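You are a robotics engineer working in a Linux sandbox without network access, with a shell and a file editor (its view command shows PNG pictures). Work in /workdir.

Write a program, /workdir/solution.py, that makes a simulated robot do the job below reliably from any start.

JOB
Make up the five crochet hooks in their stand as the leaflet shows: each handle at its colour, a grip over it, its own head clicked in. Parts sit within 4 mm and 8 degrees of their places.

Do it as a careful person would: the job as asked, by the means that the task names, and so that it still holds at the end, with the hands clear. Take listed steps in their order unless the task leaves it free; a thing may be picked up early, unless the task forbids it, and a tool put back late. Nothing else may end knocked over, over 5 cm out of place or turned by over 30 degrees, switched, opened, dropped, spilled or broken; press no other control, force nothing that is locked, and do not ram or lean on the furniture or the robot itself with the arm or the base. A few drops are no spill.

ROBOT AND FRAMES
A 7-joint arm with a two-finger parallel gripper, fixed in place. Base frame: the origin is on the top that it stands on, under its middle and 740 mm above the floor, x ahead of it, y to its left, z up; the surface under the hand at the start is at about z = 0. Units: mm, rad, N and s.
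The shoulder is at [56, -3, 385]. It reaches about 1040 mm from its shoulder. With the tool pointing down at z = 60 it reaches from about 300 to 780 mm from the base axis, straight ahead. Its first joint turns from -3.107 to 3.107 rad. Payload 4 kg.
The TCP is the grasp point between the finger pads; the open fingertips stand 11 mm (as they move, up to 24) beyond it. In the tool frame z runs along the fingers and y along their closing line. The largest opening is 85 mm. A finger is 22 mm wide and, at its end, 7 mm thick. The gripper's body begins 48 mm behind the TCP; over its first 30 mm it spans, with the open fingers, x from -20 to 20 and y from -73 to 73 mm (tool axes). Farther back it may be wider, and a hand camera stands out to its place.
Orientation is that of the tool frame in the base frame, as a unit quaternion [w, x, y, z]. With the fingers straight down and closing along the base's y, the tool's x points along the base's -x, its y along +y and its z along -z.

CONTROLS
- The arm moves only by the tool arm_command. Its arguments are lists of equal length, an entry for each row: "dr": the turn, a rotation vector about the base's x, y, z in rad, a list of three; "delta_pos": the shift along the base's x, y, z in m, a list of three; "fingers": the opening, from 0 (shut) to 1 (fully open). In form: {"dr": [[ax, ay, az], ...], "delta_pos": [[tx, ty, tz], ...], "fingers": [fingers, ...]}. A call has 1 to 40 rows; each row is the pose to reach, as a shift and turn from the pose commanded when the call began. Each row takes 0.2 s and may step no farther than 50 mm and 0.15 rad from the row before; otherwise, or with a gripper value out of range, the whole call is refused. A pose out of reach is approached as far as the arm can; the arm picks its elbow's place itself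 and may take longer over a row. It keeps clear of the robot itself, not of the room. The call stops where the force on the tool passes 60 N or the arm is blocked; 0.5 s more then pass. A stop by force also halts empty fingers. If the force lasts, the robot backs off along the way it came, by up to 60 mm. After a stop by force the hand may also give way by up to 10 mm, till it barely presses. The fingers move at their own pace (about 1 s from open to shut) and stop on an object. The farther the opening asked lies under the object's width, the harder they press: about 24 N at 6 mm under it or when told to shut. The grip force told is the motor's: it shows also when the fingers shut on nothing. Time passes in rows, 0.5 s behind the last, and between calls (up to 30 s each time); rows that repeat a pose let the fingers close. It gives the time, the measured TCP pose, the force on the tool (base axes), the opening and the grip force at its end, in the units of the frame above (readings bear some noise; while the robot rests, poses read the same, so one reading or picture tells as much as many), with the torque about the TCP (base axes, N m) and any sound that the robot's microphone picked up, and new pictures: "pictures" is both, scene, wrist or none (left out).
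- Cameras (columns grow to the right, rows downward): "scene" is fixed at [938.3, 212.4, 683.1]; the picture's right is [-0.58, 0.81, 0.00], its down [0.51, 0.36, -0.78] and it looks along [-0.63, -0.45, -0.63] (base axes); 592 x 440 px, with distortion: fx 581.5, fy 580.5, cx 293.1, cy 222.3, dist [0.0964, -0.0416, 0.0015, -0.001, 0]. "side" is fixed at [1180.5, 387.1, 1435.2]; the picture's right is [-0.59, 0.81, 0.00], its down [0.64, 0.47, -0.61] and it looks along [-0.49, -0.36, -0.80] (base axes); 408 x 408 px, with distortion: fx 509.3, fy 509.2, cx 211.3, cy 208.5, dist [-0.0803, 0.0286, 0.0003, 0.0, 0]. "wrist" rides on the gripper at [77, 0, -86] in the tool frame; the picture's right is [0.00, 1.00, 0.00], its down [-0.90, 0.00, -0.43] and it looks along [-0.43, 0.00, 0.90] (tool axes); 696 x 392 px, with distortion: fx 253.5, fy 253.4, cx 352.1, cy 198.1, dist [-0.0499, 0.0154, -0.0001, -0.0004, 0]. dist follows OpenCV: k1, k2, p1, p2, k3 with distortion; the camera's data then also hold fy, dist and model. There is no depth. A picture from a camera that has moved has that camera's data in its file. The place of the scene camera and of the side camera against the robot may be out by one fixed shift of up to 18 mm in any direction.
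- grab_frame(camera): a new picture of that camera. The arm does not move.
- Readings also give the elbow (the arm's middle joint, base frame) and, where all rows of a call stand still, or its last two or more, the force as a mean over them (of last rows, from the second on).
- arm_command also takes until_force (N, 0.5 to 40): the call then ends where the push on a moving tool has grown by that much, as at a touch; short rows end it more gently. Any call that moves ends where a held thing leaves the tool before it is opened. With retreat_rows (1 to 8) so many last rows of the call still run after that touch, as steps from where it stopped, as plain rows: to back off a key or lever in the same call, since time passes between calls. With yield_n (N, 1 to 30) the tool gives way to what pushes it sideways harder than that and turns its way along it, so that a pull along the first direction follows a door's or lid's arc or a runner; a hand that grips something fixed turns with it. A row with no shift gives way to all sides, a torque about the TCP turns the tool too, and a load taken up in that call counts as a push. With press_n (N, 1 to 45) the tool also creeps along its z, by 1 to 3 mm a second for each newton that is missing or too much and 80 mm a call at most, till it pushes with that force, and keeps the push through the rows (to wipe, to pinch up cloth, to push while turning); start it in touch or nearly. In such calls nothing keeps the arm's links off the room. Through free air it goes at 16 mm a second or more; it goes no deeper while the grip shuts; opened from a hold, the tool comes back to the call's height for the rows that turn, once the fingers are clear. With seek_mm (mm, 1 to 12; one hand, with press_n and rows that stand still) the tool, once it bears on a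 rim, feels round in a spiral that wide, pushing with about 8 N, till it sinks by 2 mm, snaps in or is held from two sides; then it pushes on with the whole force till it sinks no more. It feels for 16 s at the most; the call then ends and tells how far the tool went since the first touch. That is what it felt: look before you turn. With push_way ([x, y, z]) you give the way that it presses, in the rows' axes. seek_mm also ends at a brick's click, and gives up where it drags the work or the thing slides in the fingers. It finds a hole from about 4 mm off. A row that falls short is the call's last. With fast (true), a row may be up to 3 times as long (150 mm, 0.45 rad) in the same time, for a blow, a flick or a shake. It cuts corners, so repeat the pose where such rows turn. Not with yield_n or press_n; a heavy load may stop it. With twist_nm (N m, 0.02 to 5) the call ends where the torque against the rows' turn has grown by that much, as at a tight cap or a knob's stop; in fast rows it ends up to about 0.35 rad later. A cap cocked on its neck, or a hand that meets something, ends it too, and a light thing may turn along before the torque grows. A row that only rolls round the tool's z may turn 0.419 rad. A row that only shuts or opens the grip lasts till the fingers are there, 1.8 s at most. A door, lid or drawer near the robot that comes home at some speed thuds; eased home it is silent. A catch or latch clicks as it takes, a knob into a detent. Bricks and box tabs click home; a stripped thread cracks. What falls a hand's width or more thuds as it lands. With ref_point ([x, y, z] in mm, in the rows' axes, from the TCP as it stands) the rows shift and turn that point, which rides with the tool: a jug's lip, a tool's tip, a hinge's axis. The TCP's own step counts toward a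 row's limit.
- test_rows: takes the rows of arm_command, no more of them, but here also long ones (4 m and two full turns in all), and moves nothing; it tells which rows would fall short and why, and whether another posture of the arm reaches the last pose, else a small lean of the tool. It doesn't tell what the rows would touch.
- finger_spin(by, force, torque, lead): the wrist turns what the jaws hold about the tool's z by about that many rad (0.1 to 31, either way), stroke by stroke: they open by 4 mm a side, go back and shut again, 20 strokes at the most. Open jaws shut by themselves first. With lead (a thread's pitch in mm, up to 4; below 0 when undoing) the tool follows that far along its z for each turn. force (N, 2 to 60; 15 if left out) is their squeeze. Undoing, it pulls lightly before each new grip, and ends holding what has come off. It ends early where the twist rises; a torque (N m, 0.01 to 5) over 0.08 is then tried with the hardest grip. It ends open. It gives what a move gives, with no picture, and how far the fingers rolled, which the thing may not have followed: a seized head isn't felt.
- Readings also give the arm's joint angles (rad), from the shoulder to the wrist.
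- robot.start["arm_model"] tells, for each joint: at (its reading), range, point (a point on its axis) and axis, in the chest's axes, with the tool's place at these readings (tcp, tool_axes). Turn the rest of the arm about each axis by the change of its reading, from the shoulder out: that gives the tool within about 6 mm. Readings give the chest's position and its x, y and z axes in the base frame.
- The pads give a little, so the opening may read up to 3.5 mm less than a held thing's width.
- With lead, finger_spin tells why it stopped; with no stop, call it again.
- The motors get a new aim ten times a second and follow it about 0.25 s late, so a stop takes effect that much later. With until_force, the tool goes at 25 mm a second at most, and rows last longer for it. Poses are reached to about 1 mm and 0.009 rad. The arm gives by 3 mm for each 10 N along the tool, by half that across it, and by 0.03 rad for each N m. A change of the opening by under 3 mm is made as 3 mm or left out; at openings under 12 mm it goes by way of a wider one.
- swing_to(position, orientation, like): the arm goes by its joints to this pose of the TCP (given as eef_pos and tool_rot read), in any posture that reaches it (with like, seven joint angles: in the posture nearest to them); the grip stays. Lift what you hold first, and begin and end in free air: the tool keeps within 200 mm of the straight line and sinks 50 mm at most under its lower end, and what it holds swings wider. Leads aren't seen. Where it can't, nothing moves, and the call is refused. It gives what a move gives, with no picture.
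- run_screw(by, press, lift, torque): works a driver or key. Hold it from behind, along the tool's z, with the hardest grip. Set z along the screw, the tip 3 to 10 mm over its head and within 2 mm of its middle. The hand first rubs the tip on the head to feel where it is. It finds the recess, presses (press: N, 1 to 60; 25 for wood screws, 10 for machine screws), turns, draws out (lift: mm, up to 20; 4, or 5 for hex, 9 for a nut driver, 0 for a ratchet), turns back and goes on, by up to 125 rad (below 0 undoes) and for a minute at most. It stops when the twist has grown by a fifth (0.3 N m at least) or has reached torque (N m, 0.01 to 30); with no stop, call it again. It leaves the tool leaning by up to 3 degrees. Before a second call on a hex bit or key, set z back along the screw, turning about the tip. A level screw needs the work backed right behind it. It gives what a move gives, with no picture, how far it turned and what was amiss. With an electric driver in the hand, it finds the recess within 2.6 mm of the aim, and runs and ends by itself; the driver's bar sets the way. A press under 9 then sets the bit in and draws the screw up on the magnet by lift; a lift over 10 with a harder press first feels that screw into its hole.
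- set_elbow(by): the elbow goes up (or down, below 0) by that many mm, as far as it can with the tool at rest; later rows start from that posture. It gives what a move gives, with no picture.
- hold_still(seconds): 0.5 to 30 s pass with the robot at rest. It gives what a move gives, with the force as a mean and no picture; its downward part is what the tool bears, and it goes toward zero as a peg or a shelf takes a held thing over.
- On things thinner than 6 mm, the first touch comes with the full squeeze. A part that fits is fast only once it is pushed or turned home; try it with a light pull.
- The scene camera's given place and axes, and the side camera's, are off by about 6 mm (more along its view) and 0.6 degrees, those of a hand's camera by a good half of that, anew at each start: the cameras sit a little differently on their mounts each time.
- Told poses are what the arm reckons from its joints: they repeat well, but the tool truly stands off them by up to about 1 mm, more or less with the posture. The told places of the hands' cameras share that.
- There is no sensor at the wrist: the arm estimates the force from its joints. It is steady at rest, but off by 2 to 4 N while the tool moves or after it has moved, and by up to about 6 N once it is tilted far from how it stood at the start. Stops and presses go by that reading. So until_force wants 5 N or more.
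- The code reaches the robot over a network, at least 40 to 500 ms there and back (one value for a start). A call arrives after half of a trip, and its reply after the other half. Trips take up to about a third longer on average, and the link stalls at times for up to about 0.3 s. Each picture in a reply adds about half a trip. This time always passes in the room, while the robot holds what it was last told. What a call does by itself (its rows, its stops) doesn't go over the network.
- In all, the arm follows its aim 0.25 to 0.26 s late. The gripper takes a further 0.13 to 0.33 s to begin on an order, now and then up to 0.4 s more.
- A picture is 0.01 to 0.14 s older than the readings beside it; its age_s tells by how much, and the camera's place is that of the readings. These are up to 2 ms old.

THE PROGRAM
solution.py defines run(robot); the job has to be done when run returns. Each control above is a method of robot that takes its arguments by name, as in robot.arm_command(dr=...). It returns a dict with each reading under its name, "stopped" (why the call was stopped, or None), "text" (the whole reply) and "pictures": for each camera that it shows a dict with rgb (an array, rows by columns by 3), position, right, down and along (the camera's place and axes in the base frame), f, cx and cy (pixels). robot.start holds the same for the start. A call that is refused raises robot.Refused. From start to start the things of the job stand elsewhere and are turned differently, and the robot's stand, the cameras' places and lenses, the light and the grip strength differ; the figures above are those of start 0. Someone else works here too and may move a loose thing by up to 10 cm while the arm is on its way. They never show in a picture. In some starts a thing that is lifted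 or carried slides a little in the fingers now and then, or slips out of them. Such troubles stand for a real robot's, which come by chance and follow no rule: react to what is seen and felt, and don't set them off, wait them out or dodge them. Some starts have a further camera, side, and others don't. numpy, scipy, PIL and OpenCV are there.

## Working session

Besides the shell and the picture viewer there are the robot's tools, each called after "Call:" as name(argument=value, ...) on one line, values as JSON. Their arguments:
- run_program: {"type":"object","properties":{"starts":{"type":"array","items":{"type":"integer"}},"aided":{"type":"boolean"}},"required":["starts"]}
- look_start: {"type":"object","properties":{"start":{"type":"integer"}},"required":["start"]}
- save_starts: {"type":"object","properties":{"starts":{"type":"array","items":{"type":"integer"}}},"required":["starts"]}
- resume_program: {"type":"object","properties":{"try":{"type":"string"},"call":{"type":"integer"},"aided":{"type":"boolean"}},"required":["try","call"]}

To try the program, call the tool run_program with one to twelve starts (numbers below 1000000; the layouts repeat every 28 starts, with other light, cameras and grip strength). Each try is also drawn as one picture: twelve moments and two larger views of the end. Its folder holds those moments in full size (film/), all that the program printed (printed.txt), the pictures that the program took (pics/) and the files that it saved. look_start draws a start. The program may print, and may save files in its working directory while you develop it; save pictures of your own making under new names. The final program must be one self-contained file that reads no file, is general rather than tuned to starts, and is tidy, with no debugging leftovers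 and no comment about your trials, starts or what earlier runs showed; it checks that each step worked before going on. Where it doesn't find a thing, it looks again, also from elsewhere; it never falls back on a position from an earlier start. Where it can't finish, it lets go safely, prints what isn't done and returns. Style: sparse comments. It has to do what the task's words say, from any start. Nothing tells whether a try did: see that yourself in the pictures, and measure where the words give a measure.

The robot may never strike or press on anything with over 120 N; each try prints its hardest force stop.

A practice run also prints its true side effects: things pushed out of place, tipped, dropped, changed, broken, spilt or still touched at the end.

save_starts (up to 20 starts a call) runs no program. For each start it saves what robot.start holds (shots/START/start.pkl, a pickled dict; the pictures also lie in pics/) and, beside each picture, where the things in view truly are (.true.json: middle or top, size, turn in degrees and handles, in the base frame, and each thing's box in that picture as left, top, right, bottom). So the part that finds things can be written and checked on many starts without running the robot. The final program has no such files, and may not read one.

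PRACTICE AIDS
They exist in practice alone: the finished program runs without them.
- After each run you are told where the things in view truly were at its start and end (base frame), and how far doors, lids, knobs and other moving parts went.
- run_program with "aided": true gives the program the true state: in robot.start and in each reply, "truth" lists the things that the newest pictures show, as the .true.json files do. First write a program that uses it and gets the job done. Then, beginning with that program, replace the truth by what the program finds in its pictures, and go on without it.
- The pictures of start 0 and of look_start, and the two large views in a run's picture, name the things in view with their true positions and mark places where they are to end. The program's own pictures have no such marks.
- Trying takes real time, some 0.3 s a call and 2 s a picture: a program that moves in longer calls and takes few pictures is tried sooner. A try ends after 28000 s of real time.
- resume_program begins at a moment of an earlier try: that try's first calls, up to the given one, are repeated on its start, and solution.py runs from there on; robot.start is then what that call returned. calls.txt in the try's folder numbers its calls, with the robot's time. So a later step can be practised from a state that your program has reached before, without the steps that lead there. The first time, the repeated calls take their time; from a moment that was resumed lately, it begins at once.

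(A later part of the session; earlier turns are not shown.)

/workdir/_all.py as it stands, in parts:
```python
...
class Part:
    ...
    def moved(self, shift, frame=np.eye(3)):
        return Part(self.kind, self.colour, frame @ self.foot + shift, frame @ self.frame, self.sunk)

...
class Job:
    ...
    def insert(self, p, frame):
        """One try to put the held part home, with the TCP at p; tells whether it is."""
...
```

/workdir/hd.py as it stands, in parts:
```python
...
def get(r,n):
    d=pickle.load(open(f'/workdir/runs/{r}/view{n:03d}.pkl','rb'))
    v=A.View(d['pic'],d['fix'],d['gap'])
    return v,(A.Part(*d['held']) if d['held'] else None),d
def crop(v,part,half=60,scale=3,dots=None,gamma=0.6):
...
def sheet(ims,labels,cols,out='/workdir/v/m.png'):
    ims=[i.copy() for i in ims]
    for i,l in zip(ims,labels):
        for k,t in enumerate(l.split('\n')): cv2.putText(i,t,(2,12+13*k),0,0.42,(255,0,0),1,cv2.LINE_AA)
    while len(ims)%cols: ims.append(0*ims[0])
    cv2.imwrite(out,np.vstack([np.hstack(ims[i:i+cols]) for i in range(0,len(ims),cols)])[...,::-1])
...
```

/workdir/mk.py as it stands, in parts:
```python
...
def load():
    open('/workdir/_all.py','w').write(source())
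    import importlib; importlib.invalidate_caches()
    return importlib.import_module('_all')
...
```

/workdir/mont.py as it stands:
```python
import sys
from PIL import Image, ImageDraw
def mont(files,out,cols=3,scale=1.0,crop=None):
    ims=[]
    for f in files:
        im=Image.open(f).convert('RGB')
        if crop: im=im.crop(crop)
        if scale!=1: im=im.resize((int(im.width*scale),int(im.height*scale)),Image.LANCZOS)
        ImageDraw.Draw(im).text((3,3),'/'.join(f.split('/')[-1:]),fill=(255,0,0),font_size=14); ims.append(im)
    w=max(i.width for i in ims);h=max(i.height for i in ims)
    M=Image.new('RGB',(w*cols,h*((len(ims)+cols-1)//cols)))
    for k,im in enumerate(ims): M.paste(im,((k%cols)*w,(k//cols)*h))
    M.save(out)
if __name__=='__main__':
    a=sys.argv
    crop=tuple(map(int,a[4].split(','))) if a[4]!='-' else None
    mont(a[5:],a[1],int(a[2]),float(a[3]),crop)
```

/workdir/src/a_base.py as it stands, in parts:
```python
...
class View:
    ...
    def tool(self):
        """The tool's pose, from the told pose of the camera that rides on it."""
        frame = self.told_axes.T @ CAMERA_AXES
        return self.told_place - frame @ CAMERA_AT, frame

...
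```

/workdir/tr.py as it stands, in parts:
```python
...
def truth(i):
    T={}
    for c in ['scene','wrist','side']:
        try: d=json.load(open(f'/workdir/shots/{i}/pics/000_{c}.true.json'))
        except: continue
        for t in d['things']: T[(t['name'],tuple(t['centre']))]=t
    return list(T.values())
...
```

```bash
cd /workdir; cat src/d_job.py
```

```text
# ---------------------------------------------------------------- the job

RACK_TOP, LOOKOUT, PAD = 22.0, 310.0, 6.0
# Per kind: the foot's height in its rack and in the finished hook, how deep it goes in, where on it the pads
# take it, its width there, and the opening that holds it. A grip that is squeezed flat won't go over a handle.
KINDS = dict(handle=dict(racked=6, fitted=12, depth=22, grasp=64, width=11, hold=0),
             grip=dict(racked=0, fitted=58.3, depth=39.7, grasp=22, width=21.6, hold=18.8),
             head=dict(racked=10, fitted=86, depth=12, grasp=19.5, width=15.6, hold=0))


def slant(frames):
    """The cost of holding the tool away from straight down."""
    angle = np.arccos(np.clip(-frames[..., 2, 2], -1, 1))
    return angle + 0.9 * angle ** 2


class Job:
    def __init__(self, robot):
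        self.arm, self.fix = Arm(robot), np.zeros(6)
        self.stand = self.leaflet = self.view = None
        self.held = self.taken_at = None
        self.racks, self.loose, self.fitted, self.failed_grasps = {}, [], set(), []

    # ---- what is where

    def in_hook(self, kind, k):
        foot = at(carry(self.stand, HOLES)[k], KINDS[kind]["fitted"])
        return Part(kind, "black" if kind == "grip" else COLOURS[k], foot, sunk=STAND[2] - foot[2] + 1)

    def parts(self, but=None):
        return [p for p in self.loose if p is not but] + [self.in_hook(*key) for key in self.fitted if key != but]

    def room(self, near=None, but=None):
        posts = [post for part in self.parts(but) for post in part.posts()
                 if near is None or np.hypot(post[0] - near[0], post[1] - near[1]) < 170]
        stand = [] if self.stand is None else [(*self.stand, *STAND)]
        return Room(posts, list(self.racks.values()) + stand, self.leaflet)

    def balls(self, gap):
        balls = hand_balls(gap)
        return balls if self.held is None else np.r_[balls, self.held.balls()]

    def hidden(self, view, parts, point=None):
        """The pixels in which the hand, what it holds or parts may hide what is at a point, or the stand."""
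        if point is not None:
            far = np.linalg.norm(at(point - view.place, 0))
            parts = [p for p in parts if np.linalg.norm(at(p.middle - view.place, 0)) < far + 5]
        if self.held is not None:
            parts = parts + [self.held.moved(*view.tool())]
        return np.maximum(view.hand_mask(), view.masked([solid for p in parts for solid in p.solids()], 2))

    # ---- looking round

    def look(self, p=None, frame=None):
        down = p is not None and p[2] < self.arm.p[2] - 5
        if self.arm.move(p, frame, picture=True, **(dict(until_force=12) if down else {})):
            raise Trouble("the hand was stopped on its way")
        self.view = View(self.arm.reply["pictures"]["wrist"], self.fix, self.arm.gap)
        keepview(self)  # DEV
        return self.view

    def look_from(self, xy, z, heading):
        """A picture from the handiest pose near the one asked for."""
        shoulder = self.arm.model.shoulder
        out = at(xy, 0) - at(shoulder, 0)
        aim = at(shoulder + unit(out) * np.clip(np.linalg.norm(out), 300, 680), z)
        inward, swerve = grid(span(120, 20), span(0.6, 0.15)).T
        places, frames = aim - inward[:, None] * unit(out), tool_frame(heading + swerve, 0 * swerve)
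        room, balls = self.room(), self.balls(self.arm.opening)
        cost = self.arm.strain(places, frames, [0]) + abs(inward) / 40 + 3 * abs(swerve)
        cost[room.clearance(balls, places, frames) < 12] = np.inf
        for k in np.argsort(cost)[:3]:
            if np.isfinite(cost[k]):
                try:
                    self.arm.travel(places[k], frames[k], room, balls)
                    return [self.look()]
                except Trouble as trouble:
                    log("look_from", trouble)  # DEV
        return []

    def stand_axes(self):
        """Along the stand away from the robot, across it away from the leaflet, and the latter's heading."""
        along = about(2, self.stand[2])[:, 0]
        along = along * np.sign(along @ (at(self.stand, 0) - self.arm.model.shoulder))
        across = np.cross(UP, along)
        if self.leaflet is not None and across @ about(2, self.leaflet[2])[:, 1] > 0:
            across = -across
        return along, across, np.arctan2(across[1], across[0])

    def spot_stand(self, views):
        """Finds the stand roughly, leaving out its drawings on the leaflet once that is known."""
        sheet = [] if self.leaflet is None else [leaflet_sheet(self.leaflet)]
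        found = [find_stand(view, np.maximum(view.hand_mask(), view.masked(sheet, 0))) for view in views]
        found = [f for f in found if f[1] > 0.33 and (self.stand is None or np.hypot(*(f[0] - self.stand)[:2]) < 160)]
        if found:
            self.stand = max(found, key=lambda f: f[1])[0]
        return bool(found)

    def find_stand_again(self):
        views = self.look_at(self.stand)
        if not self.spot_stand(views):
            views += self.tour()
            if not self.spot_stand(views):
                raise Trouble("the stand is nowhere to be seen")
        self.stand = fit_stand(views, self.stand, [self.hidden(view, self.parts()) for view in views])[0]
        log("stand again", self.stand)  # DEV

    def begin(self):
        """Finds the stand and the leaflet, learns how the hand's camera sits, and finds the parts."""
        arm = self.arm
        first = [View(picture, gap=arm.gap if name == "wrist" else None) for name, picture in arm.reply["pictures"].items()]
        arm.opening = 0
        arm.move(at(arm.p, max(arm.p[2], LOOKOUT)))
        ahead = arm.model.bearing(arm.p)
        for bearing in ahead + np.array([0, 0.8, -0.8, 1.6, -1.6, 2.4, -2.4, np.pi]):
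            if self.spot_stand(first):
                break
            first += self.look_from(arm.model.shoulder + 520 * about(2, bearing)[:, 0], LOOKOUT + 60, bearing)
        if self.stand is None:
            raise Trouble("the stand is nowhere to be seen")
        leaflet, score = find_leaflet(first, leaflet_guesses(self.stand))
        self.leaflet = leaflet if score > 0.3 else None
        views = self.tour()
        if not self.spot_stand(views):
            raise Trouble("the stand is nowhere to be seen")
        self.fix, self.stand, _ = calibrate(views, self.stand)
        self.spot_leaflet(views)
        heading = self.stand_axes()[2]
        for z, swerve in ((190, np.pi), (190, np.pi / 2), (190, 0), (140, 0)):
            views += self.look_from(self.stand, z, heading + swerve)
        self.fix, self.stand, share = calibrate(views, self.stand)
        log("calibrated", self.fix[:3], np.degrees(self.fix[3:]), share, self.stand, self.leaflet)  # DEV
        self.take_stock(views)

    def look_round(self, near=None):
        """Finds everything anew, with a nearer look at one place."""
        self.arm.opening = self.arm.opening if self.held else 0
        views = self.tour()
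        if self.spot_stand(views):
            self.stand = fit_stand(views, self.stand, [self.hidden(v, self.parts()) for v in views])[0]
        if near is not None:
            views += self.look_at(near)
        self.check_hooks(views)
        self.take_stock(views)

    def look_at(self, xy):
        heading = self.stand_axes()[2]
        return [view for swerve in (np.pi, 0) for view in self.look_from(xy, 230, heading + swerve) or
                self.look_from(xy, LOOKOUT, heading + swerve)]

    def tour(self):
        along, across, heading = self.stand_axes()
        stops = ((0, 0, 0), (170, 110, 0), (-170, 110, np.pi), (0, 0, np.pi))
        return [view for u, v, swerve in stops
                for view in self.look_from(at(self.stand, 0) + u * along + v * across, LOOKOUT, heading + swerve)]

    def spot_leaflet(self, views):
        guesses = leaflet_guesses(self.stand)
        if self.leaflet is not None:
            views = views + self.look_from(carry(self.leaflet, [(0, -20, 0)])[0], LOOKOUT, self.leaflet[2] + np.pi / 2)
            guesses = self.leaflet + grid(span(30, 10), span(30, 10), span(0.08, 0.04))
        leaflet, score = find_leaflet(views, guesses)
        log("leaflet", self.leaflet, leaflet, score)  # DEV
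        if score > 0.4:
            self.leaflet = leaflet

    def search(self, kind, colour, views, count, lying):
        """The best places for a part that is not yet known, over all the top round the stand."""
        part = Part(kind, colour, (0, 0, KINDS[kind]["racked"]), sunk=-1 if lying or kind != "handle" else 16)
        xy = grid(span(600, 4), span(600, 4))
        places = np.c_[xy + self.stand[:2], np.full(len(xy), part.profile[:, 1].max() if lying else part.middle[2])]
        places = places[np.hypot(*xy.T) < 600]
        axes = about(2, np.arange(0, np.pi if kind == "grip" else 2 * np.pi, np.pi / 12))[..., 0] if lying else UP[None]
        solids = [s for other in self.parts() for s in other.solids()]
        solids.append(carry(self.stand, grid([-1, 1], [-1, 1], [0, 1]) * STAND))
        if self.leaflet is not None:
            solids.append(leaflet_sheet(self.leaflet))
        masks = [np.maximum(view.hand_mask(), view.masked(solids, 0)) for view in views]
        room = self.room()
        if kind != "grip" and not lying:
            room.boxes = room.boxes[:1] + room.boxes[-1:]
        found = []
        for guess in candidates(part, places, axes, views, masks, count + 4):
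            spread = (1, 4, 4, 0.15, 0.03) if lying else (4, 4, 0.01, 0.01, 0.01)
            guess, share = fit_part(guess, views, masks, spread, np.mean(part.shown), (3, 2, 2))
            if room.clearance(np.zeros((1, 4)), guess.middle, np.eye(3)) > 3:
                found.append((share * likeness(guess, guess.foot[None], guess.axis[None], views, masks)[0], guess))
        log("search", kind, colour, lying, [(round(s, 2), p.middle.round().tolist()) for s, p in found if s > 0.15])  # DEV
        return sorted(found, key=lambda f: -f[0])[:count]

    def wanted(self):
        """The parts that are neither fitted nor found, as (kind, colour, how many)."""
        known = [(part.kind, part.colour) for part in self.parts()]
        needs = [(kind, colour, 1) for kind in ("handle", "head") for colour in COLOURS] + [("grip", "black", 5)]
        return [(kind, colour, n - known.count((kind, colour))) for kind, colour, n in needs
                if n > known.count((kind, colour))]

    def take_stock(self, views):
        """Finds the loose parts; while some are missing, looks from farther round the stand."""
        along, across, heading = self.stand_axes()
        farther = [(-300, -60), (300, -60), (-150, 280), (250, 280), (-450, 120), (450, 120), (0, -120)]
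        self.loose = []
        while True:
            self.find_loose(views)
            if not self.wanted() or not farther:
                return
            u, v = farther.pop(0)
            place = at(self.stand, 0) + u * along + v * across
            views = views + self.look_from(place, LOOKOUT, heading + np.pi * (v < 0))

    def find_loose(self, views):
        for lying in (False, True):
            for kind, colour, count in self.wanted():
                self.loose += [part for score, part in self.search(kind, colour, views, count, lying) if score > 0.42]
                xy = np.array([p.foot[:2] for p in self.loose if p.kind == kind and p.axis[2] > 0.9])
                if kind != "grip" and len(xy) == 5:
                    way = np.linalg.svd(xy - xy.mean(0))[2][0]
                    self.racks[kind] = (*xy.mean(0), np.arctan2(way[1], way[0]), 125, 26, RACK_TOP)
        log("missing", self.wanted())  # DEV

    def check_hooks(self, views):
        """Forgets the fitted parts that the pictures don't show in their places."""
        for key in sorted(self.fitted):
            part = self.in_hook(*key)
            if key[0] == "handle" and ("grip", key[1]) in self.fitted:
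                continue
            others = [p for p in self.parts() if np.linalg.norm(p.foot[:2] - part.foot[:2]) > 5]
            masks = [self.hidden(view, others, part.middle) for view in views]
            shifts = grid(span(3, 1), span(3, 1), [0])
            score = likeness(part, part.foot + shifts, np.tile(UP, (len(shifts), 1)), views, masks).max()
            log("check", key, "%.2f" % score)  # DEV
            if score < 0.3:
                self.fitted.remove(key)

    # ---- taking a part

    def cost(self, places, frames, balls, room, rises):
        cost = self.arm.strain(places, frames, rises)
        open_ = np.flatnonzero(np.isfinite(cost))
        if len(open_):
            free = room.clearance(balls, places[open_], frames[open_])
            cost[open_] += np.where(free > 2, 4 * ramp(free, 7, 2) + ramp(free, 25, 5) ** 2, np.inf)
        return cost

    def grasp_point(self, part, frames):
        """Where the TCP goes to take a part, for an array of tool frames."""
        facts = KINDS[part.kind]
        point = part.point(facts["grasp"])
        floor = RACK_TOP if part.kind == "head" and part.axis[2] > 0.9 else 0
        lowest = point[2] + PAD * frames[..., 2, 2] - 11 * abs(frames[..., 2, 0])
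        rise = np.maximum(floor + 1.5 - lowest, 0)[..., None]
        return point + rise * UP - (tip_reach(facts["width"]) - PAD) * frames[..., 2]

    def placings(self, held, k):
        """The tool frames that hold a part upright over its hook, and what each costs."""
        frames = about(2, np.arange(0, 2 * np.pi, np.pi / 24)) @ held.frame.T
        foot = self.in_hook(held.kind, k).foot
        room = self.room(foot)
        room.posts = [post for post in room.posts if np.hypot(*(post[:2] - foot[:2])) > 5]
        balls = hand_balls(KINDS[held.kind]["width"] + 10)
        return frames, self.cost(foot - frames @ held.foot, frames, balls, room, (0, 45, 90))

    def grasps(self, part, k):
        """The ways to take a part and fit it to hook k, cheapest first, as (cost, tool frame)."""
        tilts = np.radians(np.arange(-66, 67, 6))
        if part.axis[2] > 0.9:
            headings = np.arange(0, 2 * np.pi, np.pi / 24)
        else:
            headings = np.arctan2(part.axis[1], part.axis[0]) + np.array([0, np.pi])
        frames = tool_frame(*grid(headings, tilts).T)
        places = self.grasp_point(part, frames)
        balls, room = hand_balls(KINDS[part.kind]["width"] + 16), self.room(part.middle, part)
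        cost = self.cost(places, frames, balls, room, (0, 60, 120)) + slant(frames)
        for middle, frame in self.failed_grasps:
            if np.linalg.norm(middle - part.middle) < 8:
                cost += 1.5 * ramp(np.sum(frames * frame, (1, 2)), 2, 3)
        onward = {}
        for n in np.flatnonzero(cost < cost.min() + 5):
            axis = frames[n].T @ part.axis
            key = round(np.arctan2(axis[0], axis[2]), 1)
            if key not in onward:
                held = self.in_hand(part, places[n], frames[n])
                onward[key] = self.placings(held, k)[1].min() + slant(held.frame)
            cost[n] += onward[key] - 100
        return [(cost[n] + 100, frames[n]) for n in np.argsort(cost)[:40:4] if cost[n] < -50]

    @staticmethod
    def in_hand(part, p, frame):
        """A part as the closed fingers will hold it, in the tool frame."""
        axis = unit(frame.T @ part.axis * (1, 0, 1))
        height = KINDS[part.kind]["grasp"]
        return Part(part.kind, part.colour, frame.T @ (part.point(height) - p) * (1, 0, 1) - height * axis,
                    upright(axis, np.array([0, 1.0, 0])))

    def close_in(self, part, view, others, radius):
        """A part's place anew from a near picture, or None where it isn't about there."""
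        mask = self.hidden(view, others, part.middle)
        shifts = grid(span(radius, 1.5), span(radius, 1.5), [0])
        scores = likeness(part, part.foot + shifts, np.tile(part.axis, (len(shifts), 1)), [view], [mask])
        scores -= 0.004 * np.linalg.norm(shifts, axis=1)
        lean = 0.015 if part.kind == "handle" else 0.003
        spread = (3, 3, 0.2, lean, lean) if part.axis[2] > 0.9 else (0.5, 3, 3, 0.15, 0.02)
        found, share = max((fit_part(part.moved(shift), [view], [mask], spread, np.mean(part.shown), (6, 4, 3, 2, 2))
                            for shift in (np.zeros(3), shifts[scores.argmax()])), key=lambda f: f[1])
        log("close_in", part, "score %.2f share %.2f" % (scores.max(), share), found.middle - part.middle, np.degrees(found.axis[:2]))  # DEV
        show(self, view, found, mask)  # DEV
        return found if scores.max() > 0.25 and share > 0.3 else None

    def choose(self, kind):
        """The part of a kind that is easiest to take next, its hook, and the ways to take it."""
        open_ = [k for k in range(5) if (kind, k) not in self.fitted
                 and all((under, k) in self.fitted for under in itertools.takewhile(kind.__ne__, KINDS))]
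        options = []
        for part in self.loose:
            hooks = [k for k in open_ if part.kind == kind and part.colour in ("black", COLOURS[k])]
            if hooks:
                k = min(hooks, key=lambda k: np.linalg.norm(self.in_hook(kind, k).foot - part.foot))
                options.append((part, k, self.grasps(part, k)))
        return min((o for o in options if o[2]), key=lambda o: o[2][0][0], default=None)

    def pick(self, part, ways):
        arm, facts = self.arm, KINDS[part.kind]
        for cost, frame in ways:
            try:
                arm.travel(self.grasp_point(part, frame) + 120 * UP, frame, self.room(), self.balls(arm.opening))
            except Trouble as trouble:
                log("no way", trouble)  # DEV
                continue
            log("GRASP", part, part.middle, "cost %.2f tilt %.0f" % (cost, np.degrees(np.arcsin(frame[2, 0]))))  # DEV
            if arm.can_reach(self.grasp_point(part, frame)):
                break
        else:
            raise Trouble(f"{part} is out of reach")
        self.failed_grasps.append((part.middle, frame))
        arm.opening = facts["width"] + 16
        others, found = self.parts(part), part
        for rise, radius in ((120, 18), (40, 6)):
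            found = self.close_in(found, self.look(self.grasp_point(found, frame) + rise * UP), others, radius)
            if found is None:
                raise Trouble(f"{part} is no longer where it was")
        p = self.grasp_point(found, frame)
        if arm.move(p, rest=1, until_force=12):
            raise Trouble(f"the hand met something on its way to {part}")
        for _ in range(3):
            arm.fingers(facts["hold"])
            arm.move(rest=2)
            log("closed", arm.gap, arm.reply["gripper_force"])  # DEV
            if arm.gap < facts["width"] + 1 or arm.reply["gripper_force"] > 2:
                break
            arm.fingers(facts["width"] + 13)
        self.loose.remove(part)
        self.held, self.taken_at = self.in_hand(found, p, frame), (p, frame)
        self.check_grasp()
        arm.move(p + 25 * UP, step=8)
        arm.move(p + 120 * UP)
        self.check_grasp()

    def holding(self):
        facts = KINDS[self.held.kind]
        if self.held.kind == "grip":
            return self.arm.reply["gripper_force"] > 1.2 and self.arm.gap > facts["hold"] - 0.2
        return self.arm.gap > 0.55 * facts["width"]

    def check_grasp(self):
        if not self.holding():
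            part, self.held = self.held, None
            raise Trouble(f"{part} is not in the hand")

    # ---- fitting a part

    def see_held(self, view):
        """Checks whether the part has slid or turned in the fingers, and follows it if so."""
        self.check_grasp()
        tcp, frame = view.tool()
        held, pivot = self.held, KINDS[self.held.kind]["grasp"]
        squash = np.diag([1, min((view.gap + 1) / 21.6, 1) if held.kind == "grip" else 1, 1])
        part = Part(held.kind, held.colour, held.foot, held.frame @ squash).moved(tcp, frame)
        mask = view.masked([solid @ frame.T + tcp for solid in hand_solids(view.gap)[2:]], 1)
        steady, before = fit_part(part, [view], [mask], (0.2, 0.2, 0.3, 0.002, 0.003), pivot, (2, 2))
        slid, after = max((fit_part(part.nudged((0, 0, down, 0, tilt), pivot), [view], [mask], (0.7, 0.2, 3, 0.002, 0.05), pivot)
                           for down in (0, -3, -6, -10, -15, 4) for tilt in (0, -0.12, 0.12)), key=lambda f: f[1])
        a, b = (part.frame.T @ (q.point(pivot) - part.point(pivot)) for q in (steady, slid))  # DEV
        log("held", "steady %.2f" % before, a, "slid %.2f" % after, b, "tilt %.1f" % np.degrees(part.frame[:, 0] @ slid.axis), "SLIP" * int(after > before + 0.1))  # DEV
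        show(self, view, slid if after > before + 0.1 else steady, mask)  # DEV
        if after > before + 0.1:
            self.held = self.in_hand(slid, tcp, frame)

    def see_stand(self, view):
        """Whether a near picture shows the stand about where it was; follows a small shift."""
        hidden = self.hidden(view, self.parts())
        pose, share = fit_stand([view], self.stand, [hidden])
        moved = np.abs(carry(pose, HOLES) - carry(self.stand, HOLES)).max()
        log("stand", "labels %.2f share %.2f" % (labels_agree(view, pose, hidden), share), (pose - self.stand) * (1, 1, 57.3))  # DEV
        if share < 0.6 or moved > 4 or labels_agree(view, pose, hidden) < 0.35:
            return False
        self.stand = pose
        return True

    def see_seat(self, view, kind, k):
        """Where the part's foot has to go, from the handle that takes it; or None."""
        seat = self.in_hook(kind, k).foot
        if kind == "handle":
            return seat
        handle = self.in_hook("handle", k)
        others = [p for p in self.parts() if np.linalg.norm(p.foot[:2] - seat[:2]) > 5]
        if kind == "grip":
            handle = self.close_in(handle, view, others, 4)
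        else:
            grip = self.close_in(self.in_hook("grip", k), view, others, 4)
            top = handle.point(86) if grip is None else grip.point(39)
            handle = Part("handle", handle.colour, at(top, handle.foot[2]), sunk=84)
            mask = self.hidden(view, others, top)
            handle, share = fit_part(handle, [view], [mask], (1.5, 1.5, 0.1, 0.001, 0.001), 86)
            log("top share %.2f" % share, handle.point(86) - top)  # DEV
            show(self, view, handle, mask)  # DEV
            handle = handle if share > 0.3 else grip and handle.moved(at(top - handle.foot, 0))
        log("handle top at", handle and handle.point(86) - seat)  # DEV
        return handle and at(handle.point(86), seat[2])

    def viewpoint(self, mouth, frame):
        """A place near the opening from which the held part doesn't hide it."""
        ring, over = circle(0, 9)[:, 0] + mouth, mouth - frame @ self.held.foot
        ahead = unit(np.cross(frame[:, 1], UP))
        room, balls, best = self.room(mouth), self.balls(self.arm.gap), []
        for rise, aside in grid((24, 36, 50), (0, 15, -15, 30, -30, 45, -45)):
            p = over + rise * UP + aside * ahead
            view = self.view.imagined(p, frame, self.fix, self.arm.gap)
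            covered = sample(self.hidden(view, []), view.project(ring), 1.0).mean()
            tight = room.clearance(balls, p, frame) < 6 or np.isinf(self.arm.strain(p[None], frame[None], [0])[0])
            best.append((100 * covered + 0.3 * rise + 0.4 * abs(aside) + 1000 * tight, len(best), p))
        return min(best)[2]

    def line_up(self, k):
        """Brings the held part over its place and measures both; gives the TCP's pose with the part seated."""
        arm, kind = self.arm, self.held.kind
        for just_seen in (False, True):
            frames, costs = self.placings(self.held, k)
            if np.isinf(costs.min()):
                raise Trouble(f"there is no way to fit {self.held} as it is held")
            frame = frames[np.argmin(costs + 0.15 * (3 - np.sum(frames * arm.frame, (1, 2))))]
            mouth = self.in_hook(kind, k).point(KINDS[kind]["depth"])
            near = self.viewpoint(mouth, frame)
            high = at(near, max(near[2] + 20, 125 - (frame @ self.held.foot)[2]))
            if np.linalg.norm(arm.p[:2] - near[:2]) > 55 or np.sum(frame * arm.frame) < 2.9:
                arm.travel(high, frame, self.room(), self.balls(arm.gap))
            self.check_grasp()
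            if self.see_stand(self.look(at(high, max(high[2], arm.p[2])), frame)) or just_seen:
                break
            self.find_stand_again()
        view = self.look(near)
        self.see_held(view)
        self.see_stand(view)
        seat = self.see_seat(view, kind, k)
        if seat is None:
            raise Trouble(f"the {COLOURS[k]} handle is not in its place")
        frame = upright(UP, frame[:, 1]) @ self.held.frame.T
        return seat - frame @ self.held.foot, frame

    def push(self, p, force):
        """Goes down to p; tells how far the tool stays above it."""
        self.arm.move(p, step=2, rest=2, until_force=force)
        return self.arm.here[2] - p[2]

    def insert(self, p, frame):
        """One try to put the held part home, with the TCP at p; tells whether it is."""
        arm, kind = self.arm, self.held.kind
        depth = KINDS[kind]["depth"]
        arm.move(at(p, max(arm.p[2], p[2] + depth + 5)), frame)
        if arm.move(p + (depth + 5) * UP, rest=1, until_force=10):
            return False
        entered = dict(handle=6, grip=6, head=4)[kind]
        lag = self.push(p + (depth - entered) * UP, 12)
        log("ENTER", kind, "lag %.1f" % lag)  # DEV
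        if lag > dict(handle=2.5, grip=1.3, head=2)[kind]:
            return False
        if kind != "head":
            lag = self.push(p - 2 * UP, 14) - 2
            log("HOME", kind, "short %.1f" % lag)  # DEV
            return lag < 2.5
        for beyond in (7, 11, 15):
            self.push(p - beyond * UP, 30)
            log("HOME", kind, "short %.1f" % (arm.here[2] - p[2]), arm.reply.get("heard"))  # DEV
            if "snap" in str(arm.reply.get("heard")):
                return True
        return False

    def fit(self, k):
        arm, kind = self.arm, self.held.kind
        for aside in np.array([(0, 0), (0, 0), (1.3, 0), (-1.3, 0), (0, 1.3), (0, -1.3)]):
            p, frame = self.line_up(k)
            p = p + upright(UP, frame[:, 1]) @ at(aside, 0)
            home = self.insert(p, frame)
            arm.move(at(p, arm.here[2] + 0.5), frame)
            self.check_grasp()
            if home:
                break
            log("MISS", kind, k)  # DEV
            arm.move(p + (KINDS[kind]["depth"] + 12) * UP, step=10)
        else:
            raise Trouble(f"{self.held} does not go into its place")
        self.let_go()
        self.fitted.add((kind, k))
        self.failed_grasps.pop()
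        self.check_fitted(kind, k)

    def let_go(self):
        self.arm.fingers(KINDS[self.held.kind]["width"] + 11)
        self.held = None
        self.arm.move(self.arm.p + 20 * UP, step=10)

    def check_fitted(self, kind, k):
        part = self.in_hook(kind, k)
        others = [p for p in self.parts() if np.linalg.norm(p.foot[:2] - part.foot[:2]) > 5]
        found = self.close_in(part, self.look(self.arm.p + 50 * UP), others, 3)
        log("FITTED", kind, k, found and found.middle - part.middle)  # DEV
        if found is None:
            raise Trouble(f"{part} does not show in its place")

    def put_back(self):
        """Sets what the hand holds down where it was taken."""
        arm, (p, frame) = self.arm, self.taken_at
        try:
            arm.travel(p + 120 * UP, frame, self.room(), self.balls(arm.gap))
            arm.move(p, rest=1, until_force=8)
        except Trouble:
            pass
        self.let_go()

    def back_off(self):
        arm = self.arm
        if self.held is not None and not self.holding():
            self.held = None
        if self.held is None and arm.opening < 20:
            arm.fingers(max(arm.gap + 10, 20))
        arm.move(at(arm.p, max(arm.p[2], min(arm.p[2] + 130, 260))), step=20)
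        if self.held is not None:
            self.put_back()

    # ---- all of it

    def missing(self):
        return [(kind, k) for kind in KINDS for k in range(5) if (kind, k) not in self.fitted]

    def work(self):
        self.begin()
        setbacks = 0
        while setbacks < 14:
            if not self.missing():
                self.look_round()
                if not self.missing():
                    return
            kind, near = self.missing()[0][0], None
            try:
                choice = self.choose(kind)
                if choice is None:
                    setbacks += 4
                    raise Trouble(f"no {kind} is to be had")
                part, k, ways = choice
                self.pick(part, ways)
                self.fit(k)
            except Trouble as trouble:
                log("TROUBLE", trouble)  # DEV
                setbacks += 1
                near = self.arm.here
                self.back_off()
                self.look_round(near)


def run(robot):
    job = Job(robot)
    try:
        job.work()
    except (Trouble, robot.Refused) as trouble:
        print("Stopped:", trouble)
        job.back_off()
    for kind, k in job.missing():
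        print(f"Not done: the {kind} of the {COLOURS[k]} hook.")
```

View /workdir/start0/pics/000_scene.png

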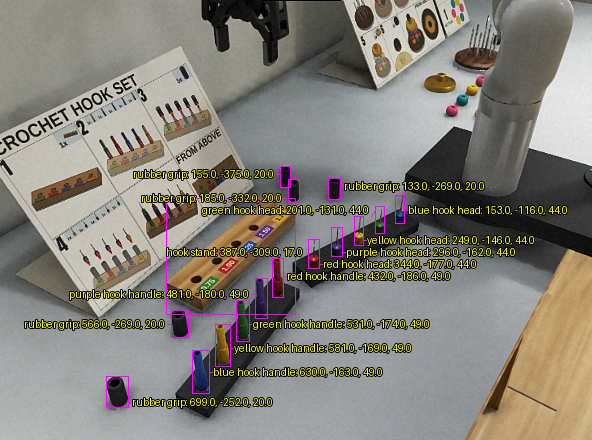

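```bash
cd /workdir; ls runs; ls runs/014* | head -30; cat hd.py t11.py tr.py
```

```text
002_start1
004_start0
005_start0
006_start0
007_start0
008_start0
008_start10
008_start3
008_start6
009_start13
009_start14
009_start19
009_start20
009_start21
009_start22
009_start23
009_start8
010_start0
011_start14
012_start0
012_start10
012_start8
013_start0
013_start10
013_start21
013_start8
014_start1
014_start10
014_start2
014_start21
014_start3
014_start4
014_start5
014_start6
014_start7
014_start9
runs/014_start1:
calls.txt
film
film.png
log.txt
pics
printed.txt
show001_v010.jpg
show002_v011.jpg
show003_v017.jpg
show004_v018.jpg
show005_v019.jpg
show006_v025.jpg
show007_v026.jpg
show008_v027.jpg
show009_v033.jpg
show010_v034.jpg
show011_v035.jpg
show012_v041.jpg
show013_v042.jpg
show014_v043.jpg
show015_v049.jpg
show016_v050.jpg
show017_v051.jpg
show018_v056.jpg
show019_v057.jpg
show020_v058.jpg
show021_v059.jpg
show022_v064.jpg
show023_v065.jpg
"""held views dataset"""
import pickle,glob,re,numpy as np,cv2,mk
A=mk.load()
def held_views(runs):
    out=[]
    for r in runs:
        for f in sorted(glob.glob(f'/workdir/runs/{r}/view*.pkl')):
            d=pickle.load(open(f,'rb'))
            if d['held']: out.append((r,int(f[-7:-4]),d['held'][0],d['held'][1],float(np.degrees(np.arctan2(d['held'][3][0,2],-d['held'][3][2,2]))),float(d['pic']['position'][2])))
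    return out
def get(r,n):
    d=pickle.load(open(f'/workdir/runs/{r}/view{n:03d}.pkl','rb'))
    v=A.View(d['pic'],d['fix'],d['gap'])
    return v,(A.Part(*d['held']) if d['held'] else None),d
def crop(v,part,half=60,scale=3,dots=None,gamma=0.6):
    cx,cy=np.round(v.project(part.middle)).astype(int); x0,y0=cx-half*2//3,cy-half
    im=cv2.copyMakeBorder(255*(v.rgb/255)**gamma,200,200,200,200,cv2.BORDER_CONSTANT)[y0+200:y0+200+2*half,x0+200:x0+200+half*4//3]
    im=np.clip(cv2.resize(im,None,fx=scale,fy=scale,interpolation=cv2.INTER_CUBIC),0,255).astype(np.uint8)
    for pts,col in dots or []:
        for p in pts:
            q=(p-(x0,y0)+0.5)*scale-0.5
            if abs(q).max()<5000: cv2.circle(im,tuple(np.round(q*16).astype(int).tolist()),12,col,-1,cv2.LINE_AA,4)
    return im
def sheet(ims,labels,cols,out='/workdir/v/m.png'):
    ims=[i.copy() for i in ims]
    for i,l in zip(ims,labels):
        for k,t in enumerate(l.split('\n')): cv2.putText(i,t,(2,12+13*k),0,0.42,(255,0,0),1,cv2.LINE_AA)
    while len(ims)%cols: ims.append(0*ims[0])
    cv2.imwrite(out,np.vstack([np.hstack(ims[i:i+cols]) for i in range(0,len(ims),cols)])[...,::-1])
if __name__=='__main__':
    runs=[r.split('/')[-1] for r in sorted(glob.glob('/workdir/runs/01[34]_*'))]
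    pickle.dump(held_views(runs),open('/workdir/held.pkl','wb'))
from hd import *
from _all import *
H=pickle.load(open('held.pkl','rb')); rng=np.random.default_rng(1)
bad=[]
for kind in ('handle','grip','head'):
    R={'none':[],'small':[],'slide':[]}
    for h in [h for h in H if h[2]==kind]:
        v,held,d=get(h[0],h[1])
        if np.linalg.norm(v.tool()[0][:2]-d['stand'][:2])>135 or h[0]=='014_start6' or abs(h[4])>70: continue
        for name,x in (('none',0),('small',rng.choice([-2.4,2.4])),('slide',rng.uniform(-14,14))):
            p=held.moved(held.axis*x).moved(*v.tool())
            s,sc=slide(p,v); R[name].append((s+x,sc))
            if abs(s+x)>(0.1 if name=='none' else 2.5): bad.append((h[:2],h[2:4],round(h[4]),name,round(float(x),1),float(s),round(float(sc),2)))
    for name,r in R.items():
        r=np.array(r); print(kind,name,len(r),'mean %.2f'%r[:,0].mean(),'|err| pct 50 90 97',np.percentile(abs(r[:,0]),[50,90,97]).round(1),'score',np.percentile(r[:,1],[0,3,10,50]).round(2))
for b in bad[:40]: print(b)
print(len(bad))
import json,pickle,numpy as np
def truth(i):
    T={}
    for c in ['scene','wrist','side']:
        try: d=json.load(open(f'/workdir/shots/{i}/pics/000_{c}.true.json'))
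        except: continue
        for t in d['things']: T[(t['name'],tuple(t['centre']))]=t
    return list(T.values())
def start(i): return pickle.load(open(f'/workdir/shots/{i}/start.pkl','rb'))
```

```bash
cd /workdir; ls runs/014_start1/pics | head -14; ls v | head -50; python3 - <<'E'
import cv2,glob
fs=sorted(glob.glob('/workdir/runs/014_start1/pics/*wrist*.*g'))[:8]
print(fs)
E
python3 mont.py v/m.png 2 1 - $(ls runs/014_start1/pics/*wrist*.png | head -6)
```

```text
000_scene.json
000_scene.png
000_side.json
000_side.png
000_wrist.json
000_wrist.png
005_wrist.json
005_wrist.png
008_wrist.json
008_wrist.png
013_wrist.json
013_wrist.png
015_wrist.json
015_wrist.png
a.png
b.png
c.png
d.png
m.png
m0.png
m1.png
m2.png
scene0.png
w10.png
w13.png
w14.png
w19.png
w20.png
w21.png
w22.png
w23.png
w25.png
w4.png
w6.png
w7.png
wrist0.png
['/workdir/runs/014_start1/pics/000_wrist.png', '/workdir/runs/014_start1/pics/005_wrist.png', '/workdir/runs/014_start1/pics/008_wrist.png', '/workdir/runs/014_start1/pics/013_wrist.png', '/workdir/runs/014_start1/pics/015_wrist.png', '/workdir/runs/014_start1/pics/018_wrist.png', '/workdir/runs/014_start1/pics/021_wrist.png', '/workdir/runs/014_start1/pics/024_wrist.png']
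```

View /workdir/v/m.png

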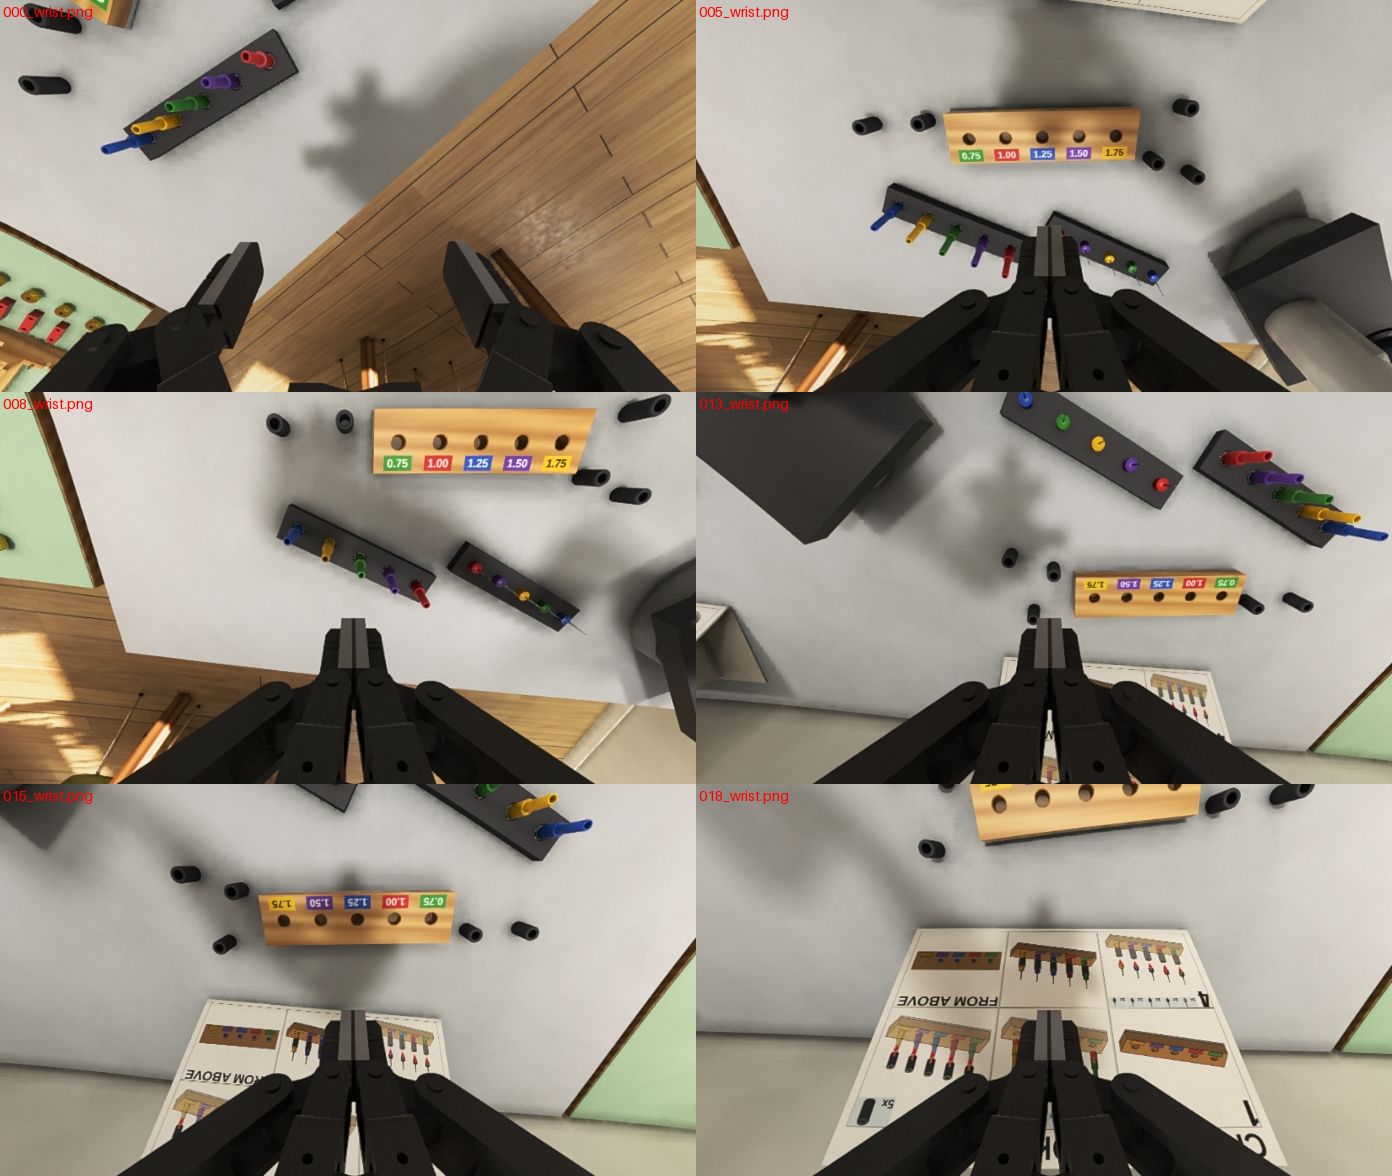

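```bash
cd /workdir; python3 - <<'E'
from tr import *
for s in (0,1):
    for t in truth(s):
        if 'head' in t['name'] or 'stand' in t['name']: print(s,t)
E
ls runs/014_start1/film; python3 - <<'E'
import sys; sys.path.insert(0,'/workdir')
from hd import *
H=pickle.load(open('held.pkl','rb'))
hs=[h for h in H if h[2]=='head' and abs(h[4])>25][::23][:8]
ims=[];ls=[]
for h in hs:
    v,held,d=get(h[0],h[1]); p=held.moved(*v.tool())
    p2=p.moved(p.axis*25)
    ims.append(crop(v,p2,half=90,scale=2.5));ls.append(f'{h[0]} {h[1]} {h[4]:.0f}')
sheet(ims,ls,4)
E
```

```text
0 {'name': 'hook stand', 'centre': [387.0, -309.0, 17.0], 'size': [270.0, 72.0, 34.0], 'yaw': -177.0, 'tilt': 0, 'foot_top_z': [0.0, 34.0], 'box': [149, 180, 210, 246]}
0 {'name': 'green hook head', 'centre': [201.0, -131.0, 44.0], 'size': [16.0, 16.0, 68.0], 'yaw': 162.0, 'tilt': 0, 'foot_top_z': [10.0, 78.0], 'box': [251, 192, 256, 203]}
0 {'name': 'red hook head', 'centre': [344.0, -177.0, 44.0], 'size': [16.0, 16.0, 68.0], 'yaw': 162.0, 'tilt': 0, 'foot_top_z': [10.0, 78.0], 'box': [216, 211, 221, 223]}
0 {'name': 'blue hook head', 'centre': [153.0, -116.0, 44.0], 'size': [16.0, 16.0, 68.0], 'yaw': 162.0, 'tilt': 0, 'foot_top_z': [10.0, 78.0], 'box': [262, 186, 267, 196]}
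0 {'name': 'purple hook head', 'centre': [296.0, -162.0, 44.0], 'size': [16.0, 16.0, 68.0], 'yaw': 162.0, 'tilt': 0, 'foot_top_z': [10.0, 78.0], 'box': [228, 204, 233, 215]}
0 {'name': 'yellow hook head', 'centre': [249.0, -146.0, 44.0], 'size': [16.0, 16.0, 68.0], 'yaw': 162.0, 'tilt': 0, 'foot_top_z': [10.0, 78.0], 'box': [240, 197, 244, 209]}
1 {'name': 'hook stand', 'centre': [224.0, -498.0, 17.0], 'size': [270.0, 72.0, 34.0], 'yaw': 144.0, 'tilt': 0, 'foot_top_z': [0.0, 34.0], 'box': [215, 185, 323, 255]}
1 {'name': 'green hook head', 'centre': [239.0, -212.0, 44.0], 'size': [16.0, 16.0, 68.0], 'yaw': 115.0, 'tilt': 0, 'foot_top_z': [10.0, 78.0], 'box': [263, 300, 272, 318]}
1 {'name': 'red hook head', 'centre': [303.0, -348.0, 44.0], 'size': [16.0, 16.0, 68.0], 'yaw': 115.0, 'tilt': 0, 'foot_top_z': [10.0, 78.0], 'box': [231, 244, 238, 264]}
1 {'name': 'blue hook head', 'centre': [218.0, -167.0, 44.0], 'size': [16.0, 16.0, 68.0], 'yaw': 115.0, 'tilt': 0, 'foot_top_z': [10.0, 78.0], 'box': [275, 319, 286, 339]}
1 {'name': 'purple hook head', 'centre': [282.0, -302.0, 44.0], 'size': [16.0, 16.0, 68.0], 'yaw': 115.0, 'tilt': 0, 'foot_top_z': [10.0, 78.0], 'box': [241, 260, 248, 281]}
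1 {'name': 'yellow hook head', 'centre': [261.0, -257.0, 44.0], 'size': [16.0, 16.0, 68.0], 'yaw': 115.0, 'tilt': 0, 'foot_top_z': [10.0, 78.0], 'box': [252, 278, 260, 299]}
00_0s.png
01_40s.png
02_81s.png
03_117s.png
04_166s.png
05_216s.png
06_306s.png
07_382s.png
08_527s.png
09_726s.png
10_806s.png
11_920s.png
```

View /workdir/v/m.png

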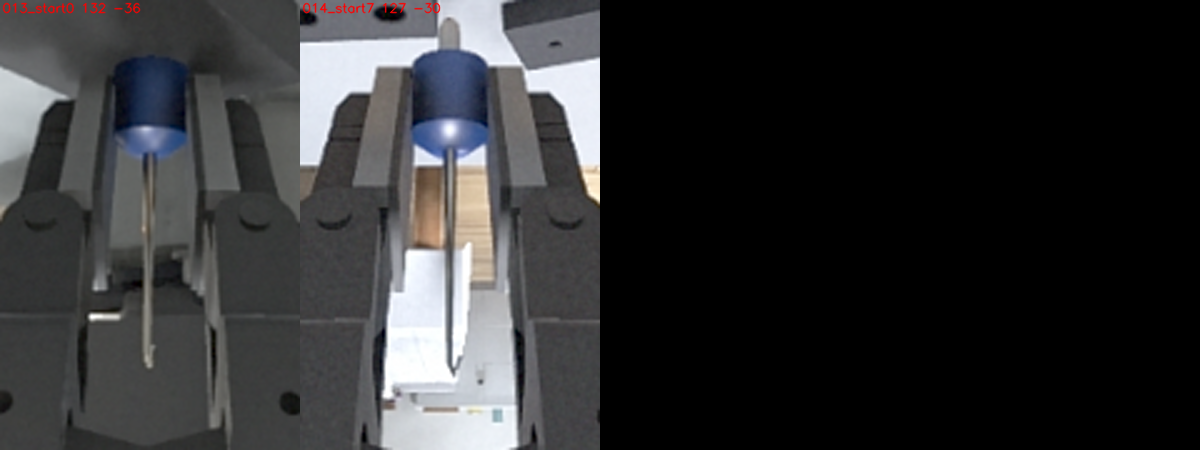

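```bash
cd /workdir; cp -r src src_bak_014; grep -h "closed" runs/014*/log.txt | awk '$2>18' | sort -k2 -n | awk '{printf "%s/%s ", $2,$3}'; echo; grep -h -i "left the tool" runs/01[34]*/log.txt | cut -c1-330 | head -12; python3 - <<'E'
from tr import *
import numpy as np
out=[]
for s in range(28):
    T=truth(s)
    st=[t for t in T if t['name']=='hook stand']; h=[t for t in T if 'head' in t['name']]; ha=[t for t in T if 'handle' in t['name']]
    if st and h: out.append((s,int((h[0]['yaw']-st[0]['yaw']+180)%360-180), int((ha[0]['yaw']-st[0]['yaw']+180)%360-180) if ha else None))
print(out)
E
```

```text
19.2/3.6 19.5/2.4 19.5/3.4 19.6/1.7 19.6/2.1 19.6/2.3 19.6/2.4 19.6/2.4 19.6/2.7 19.6/2.9 19.7/2.8 19.7/3.1 19.7/3.7 19.7/4.2 19.7/6.3 19.9/2.8 19.9/3.2 19.9/3.3 19.9/3.5 19.9/3.6 19.9/3.7 19.9/4.4 19.9/4.5 20.0/2.2 20.0/2.4 20.0/2.5 20.0/2.6 20.0/2.9 20.0/3.0 20.0/3.4 20.0/3.4 20.0/3.5 20.0/3.7 20.0/4.2 20.0/4.5 20.0/4.6 20.0/5.3 20.1/1.8 20.1/2.2 20.1/2.9 20.1/2.9 20.1/3.1 20.1/4.1 20.1/4.3 20.3/3.7 20.3/3.9 20.3/4.0 20.4/2.8 20.4/4.0 20.4/4.0 20.5/2.6 
   . 418.1 move [ 187.6 -333.9   39.8]  -> [187.2, -333.6, 39.7] stopped in row 1: the held thing left the tool; the commanded pose is  F [0.7, 0.6, 0.8] gap 28.8  q [-1.11  0.9   0.05  1.96  0.08  0.48  0.29]
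   . 480.2 move [ 184.2 -335.2   39.8]  -> [184.0, -335.2, 39.6] stopped in row 3: the held thing left the tool; the commanded pose is  F [-0.5, 2.2, 0.0] gap 20.0  q [-1.31  0.9  -0.01  1.98 -0.22  0.45 -0.31]
   . 843.0 move [   0.  -530.6   28. ]  -> [0.0, -530.1, 28.0] stopped in row 1: the held thing left the tool; the commanded pose is  F [0.2, -0.3, 0.8] gap 28.9  q [-1.94  1.01 -0.17  1.74 -0.51  0.26  1.51]
   . 368.6 move [ 404.1 -263.7   40.1]  -> [403.8, -263.3, 40.5] stopped in row 2: the held thing left the tool; the commanded pose is  F [0.2, 0.0, 0.4] gap 20.0  q [-0.64  0.93  0.02  1.79 -0.03  0.53  0.02]
   . 462.5 move [ 948.4 -338.4   29.4]  -> [948.4, -338.6, 29.3] stopped in row 3: the held thing left the tool; the commanded pose is  F [1.9, 0.8, -0.5] gap 20.5  q [-0.3   1.68 -0.01  0.52 -0.81 -0.28  0.71]
   . 554.3 move [ 115.6 -367.1   64.9]  -> [115.3, -367.2, 64.9] stopped in row 1: the held thing left the tool; the commanded pose is now the measured one F [0.8, -0.5, -0.8] gap 18.4  q [-1.28  0.84  0.04  1.98  0.26  0.49  0.55]
   . 326.8 move [ 217.4 -339.6   39.9]  -> [217.9, -339.5, 39.1] stopped in row 3: the held thing left the tool; the commanded pose is now the measured one F [0.6, 0.3, 1.7] gap 21.2  q [-1.3   0.91 -0.05  1.96 -0.28  0.43 -0.56]
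   . 637.3 swing [ 401.3 -256.8  219. ] [-0.65  0.71  0.02  1.52 -0.03  1.23 -0.04] -> [382.7, -249.1, 219.4] the held thing left the tool; the commanded pose is now the measured one F [1.9, -0.2, 0.0] gap 0.0 {'heard': 'thud'} q [-0.65  0.67  0.03  1.59 -0.04  1.2  -0.02]
   . 288.8 move [ 530.4 -296.4   40.2]  -> [530.5, -296.2, 40.6] stopped in row 1: the held thing left the tool; the commanded pose is now the measured one F [0.7, -1.8, 0.1] gap 19.9  q [-0.56  1.04  0.01  1.44 -0.01  0.67  0.18]
   . 470.5 move [ 559.4 -372.4   40.2]  -> [559.6, -372.6, 40.7] stopped in row 1: the held thing left the tool; the commanded pose is now the measured one F [1.5, -0.4, -0.7] gap 19.9  q [-0.66  1.16 -0.04  1.13  0.04  0.86  2.45]
   . 472.1 move [ 559.4 -372.4   40.2]  -> [559.1, -372.1, 39.9] stopped in row 3: the held thing left the tool; the commanded pose is now the measured one F [0.2, 0.2, -1.9] gap 22.4  q [-0.66  1.16 -0.04  1.13  0.04  0.86  2.45]
   . 521.2 move [  89.8 -417.1   40.1]  -> [89.9, -416.6, 39.8] stopped in row 1: the held thing left the tool; the commanded pose is now the measured one F [-0.1, 0.1, -0.5] gap 19.3  q [-1.49  0.92  0.02  1.85 -0.06  0.48 -0.02]
[(0, -21, 4), (1, -29, -27), (2, 10, 18), (3, -2, -30), (4, 23, 14), (5, -1, -17), (6, -8, -5), (7, 20, 3), (8, -171, -173), (9, -6, -2), (10, -167, -175), (11, -16, 17), (12, -4, 5), (13, 4, -17), (14, -4, -1), (15, 177, 159), (16, 1, 5), (17, 10, 6), (18, 0, 0), (19, -34, -21), (20, -26, -20), (21, -150, 174), (22, 6, 3), (23, 26, 13), (24, 4, 18), (25, 159, 168), (26, -6, 9), (27, -15, -12)]
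```

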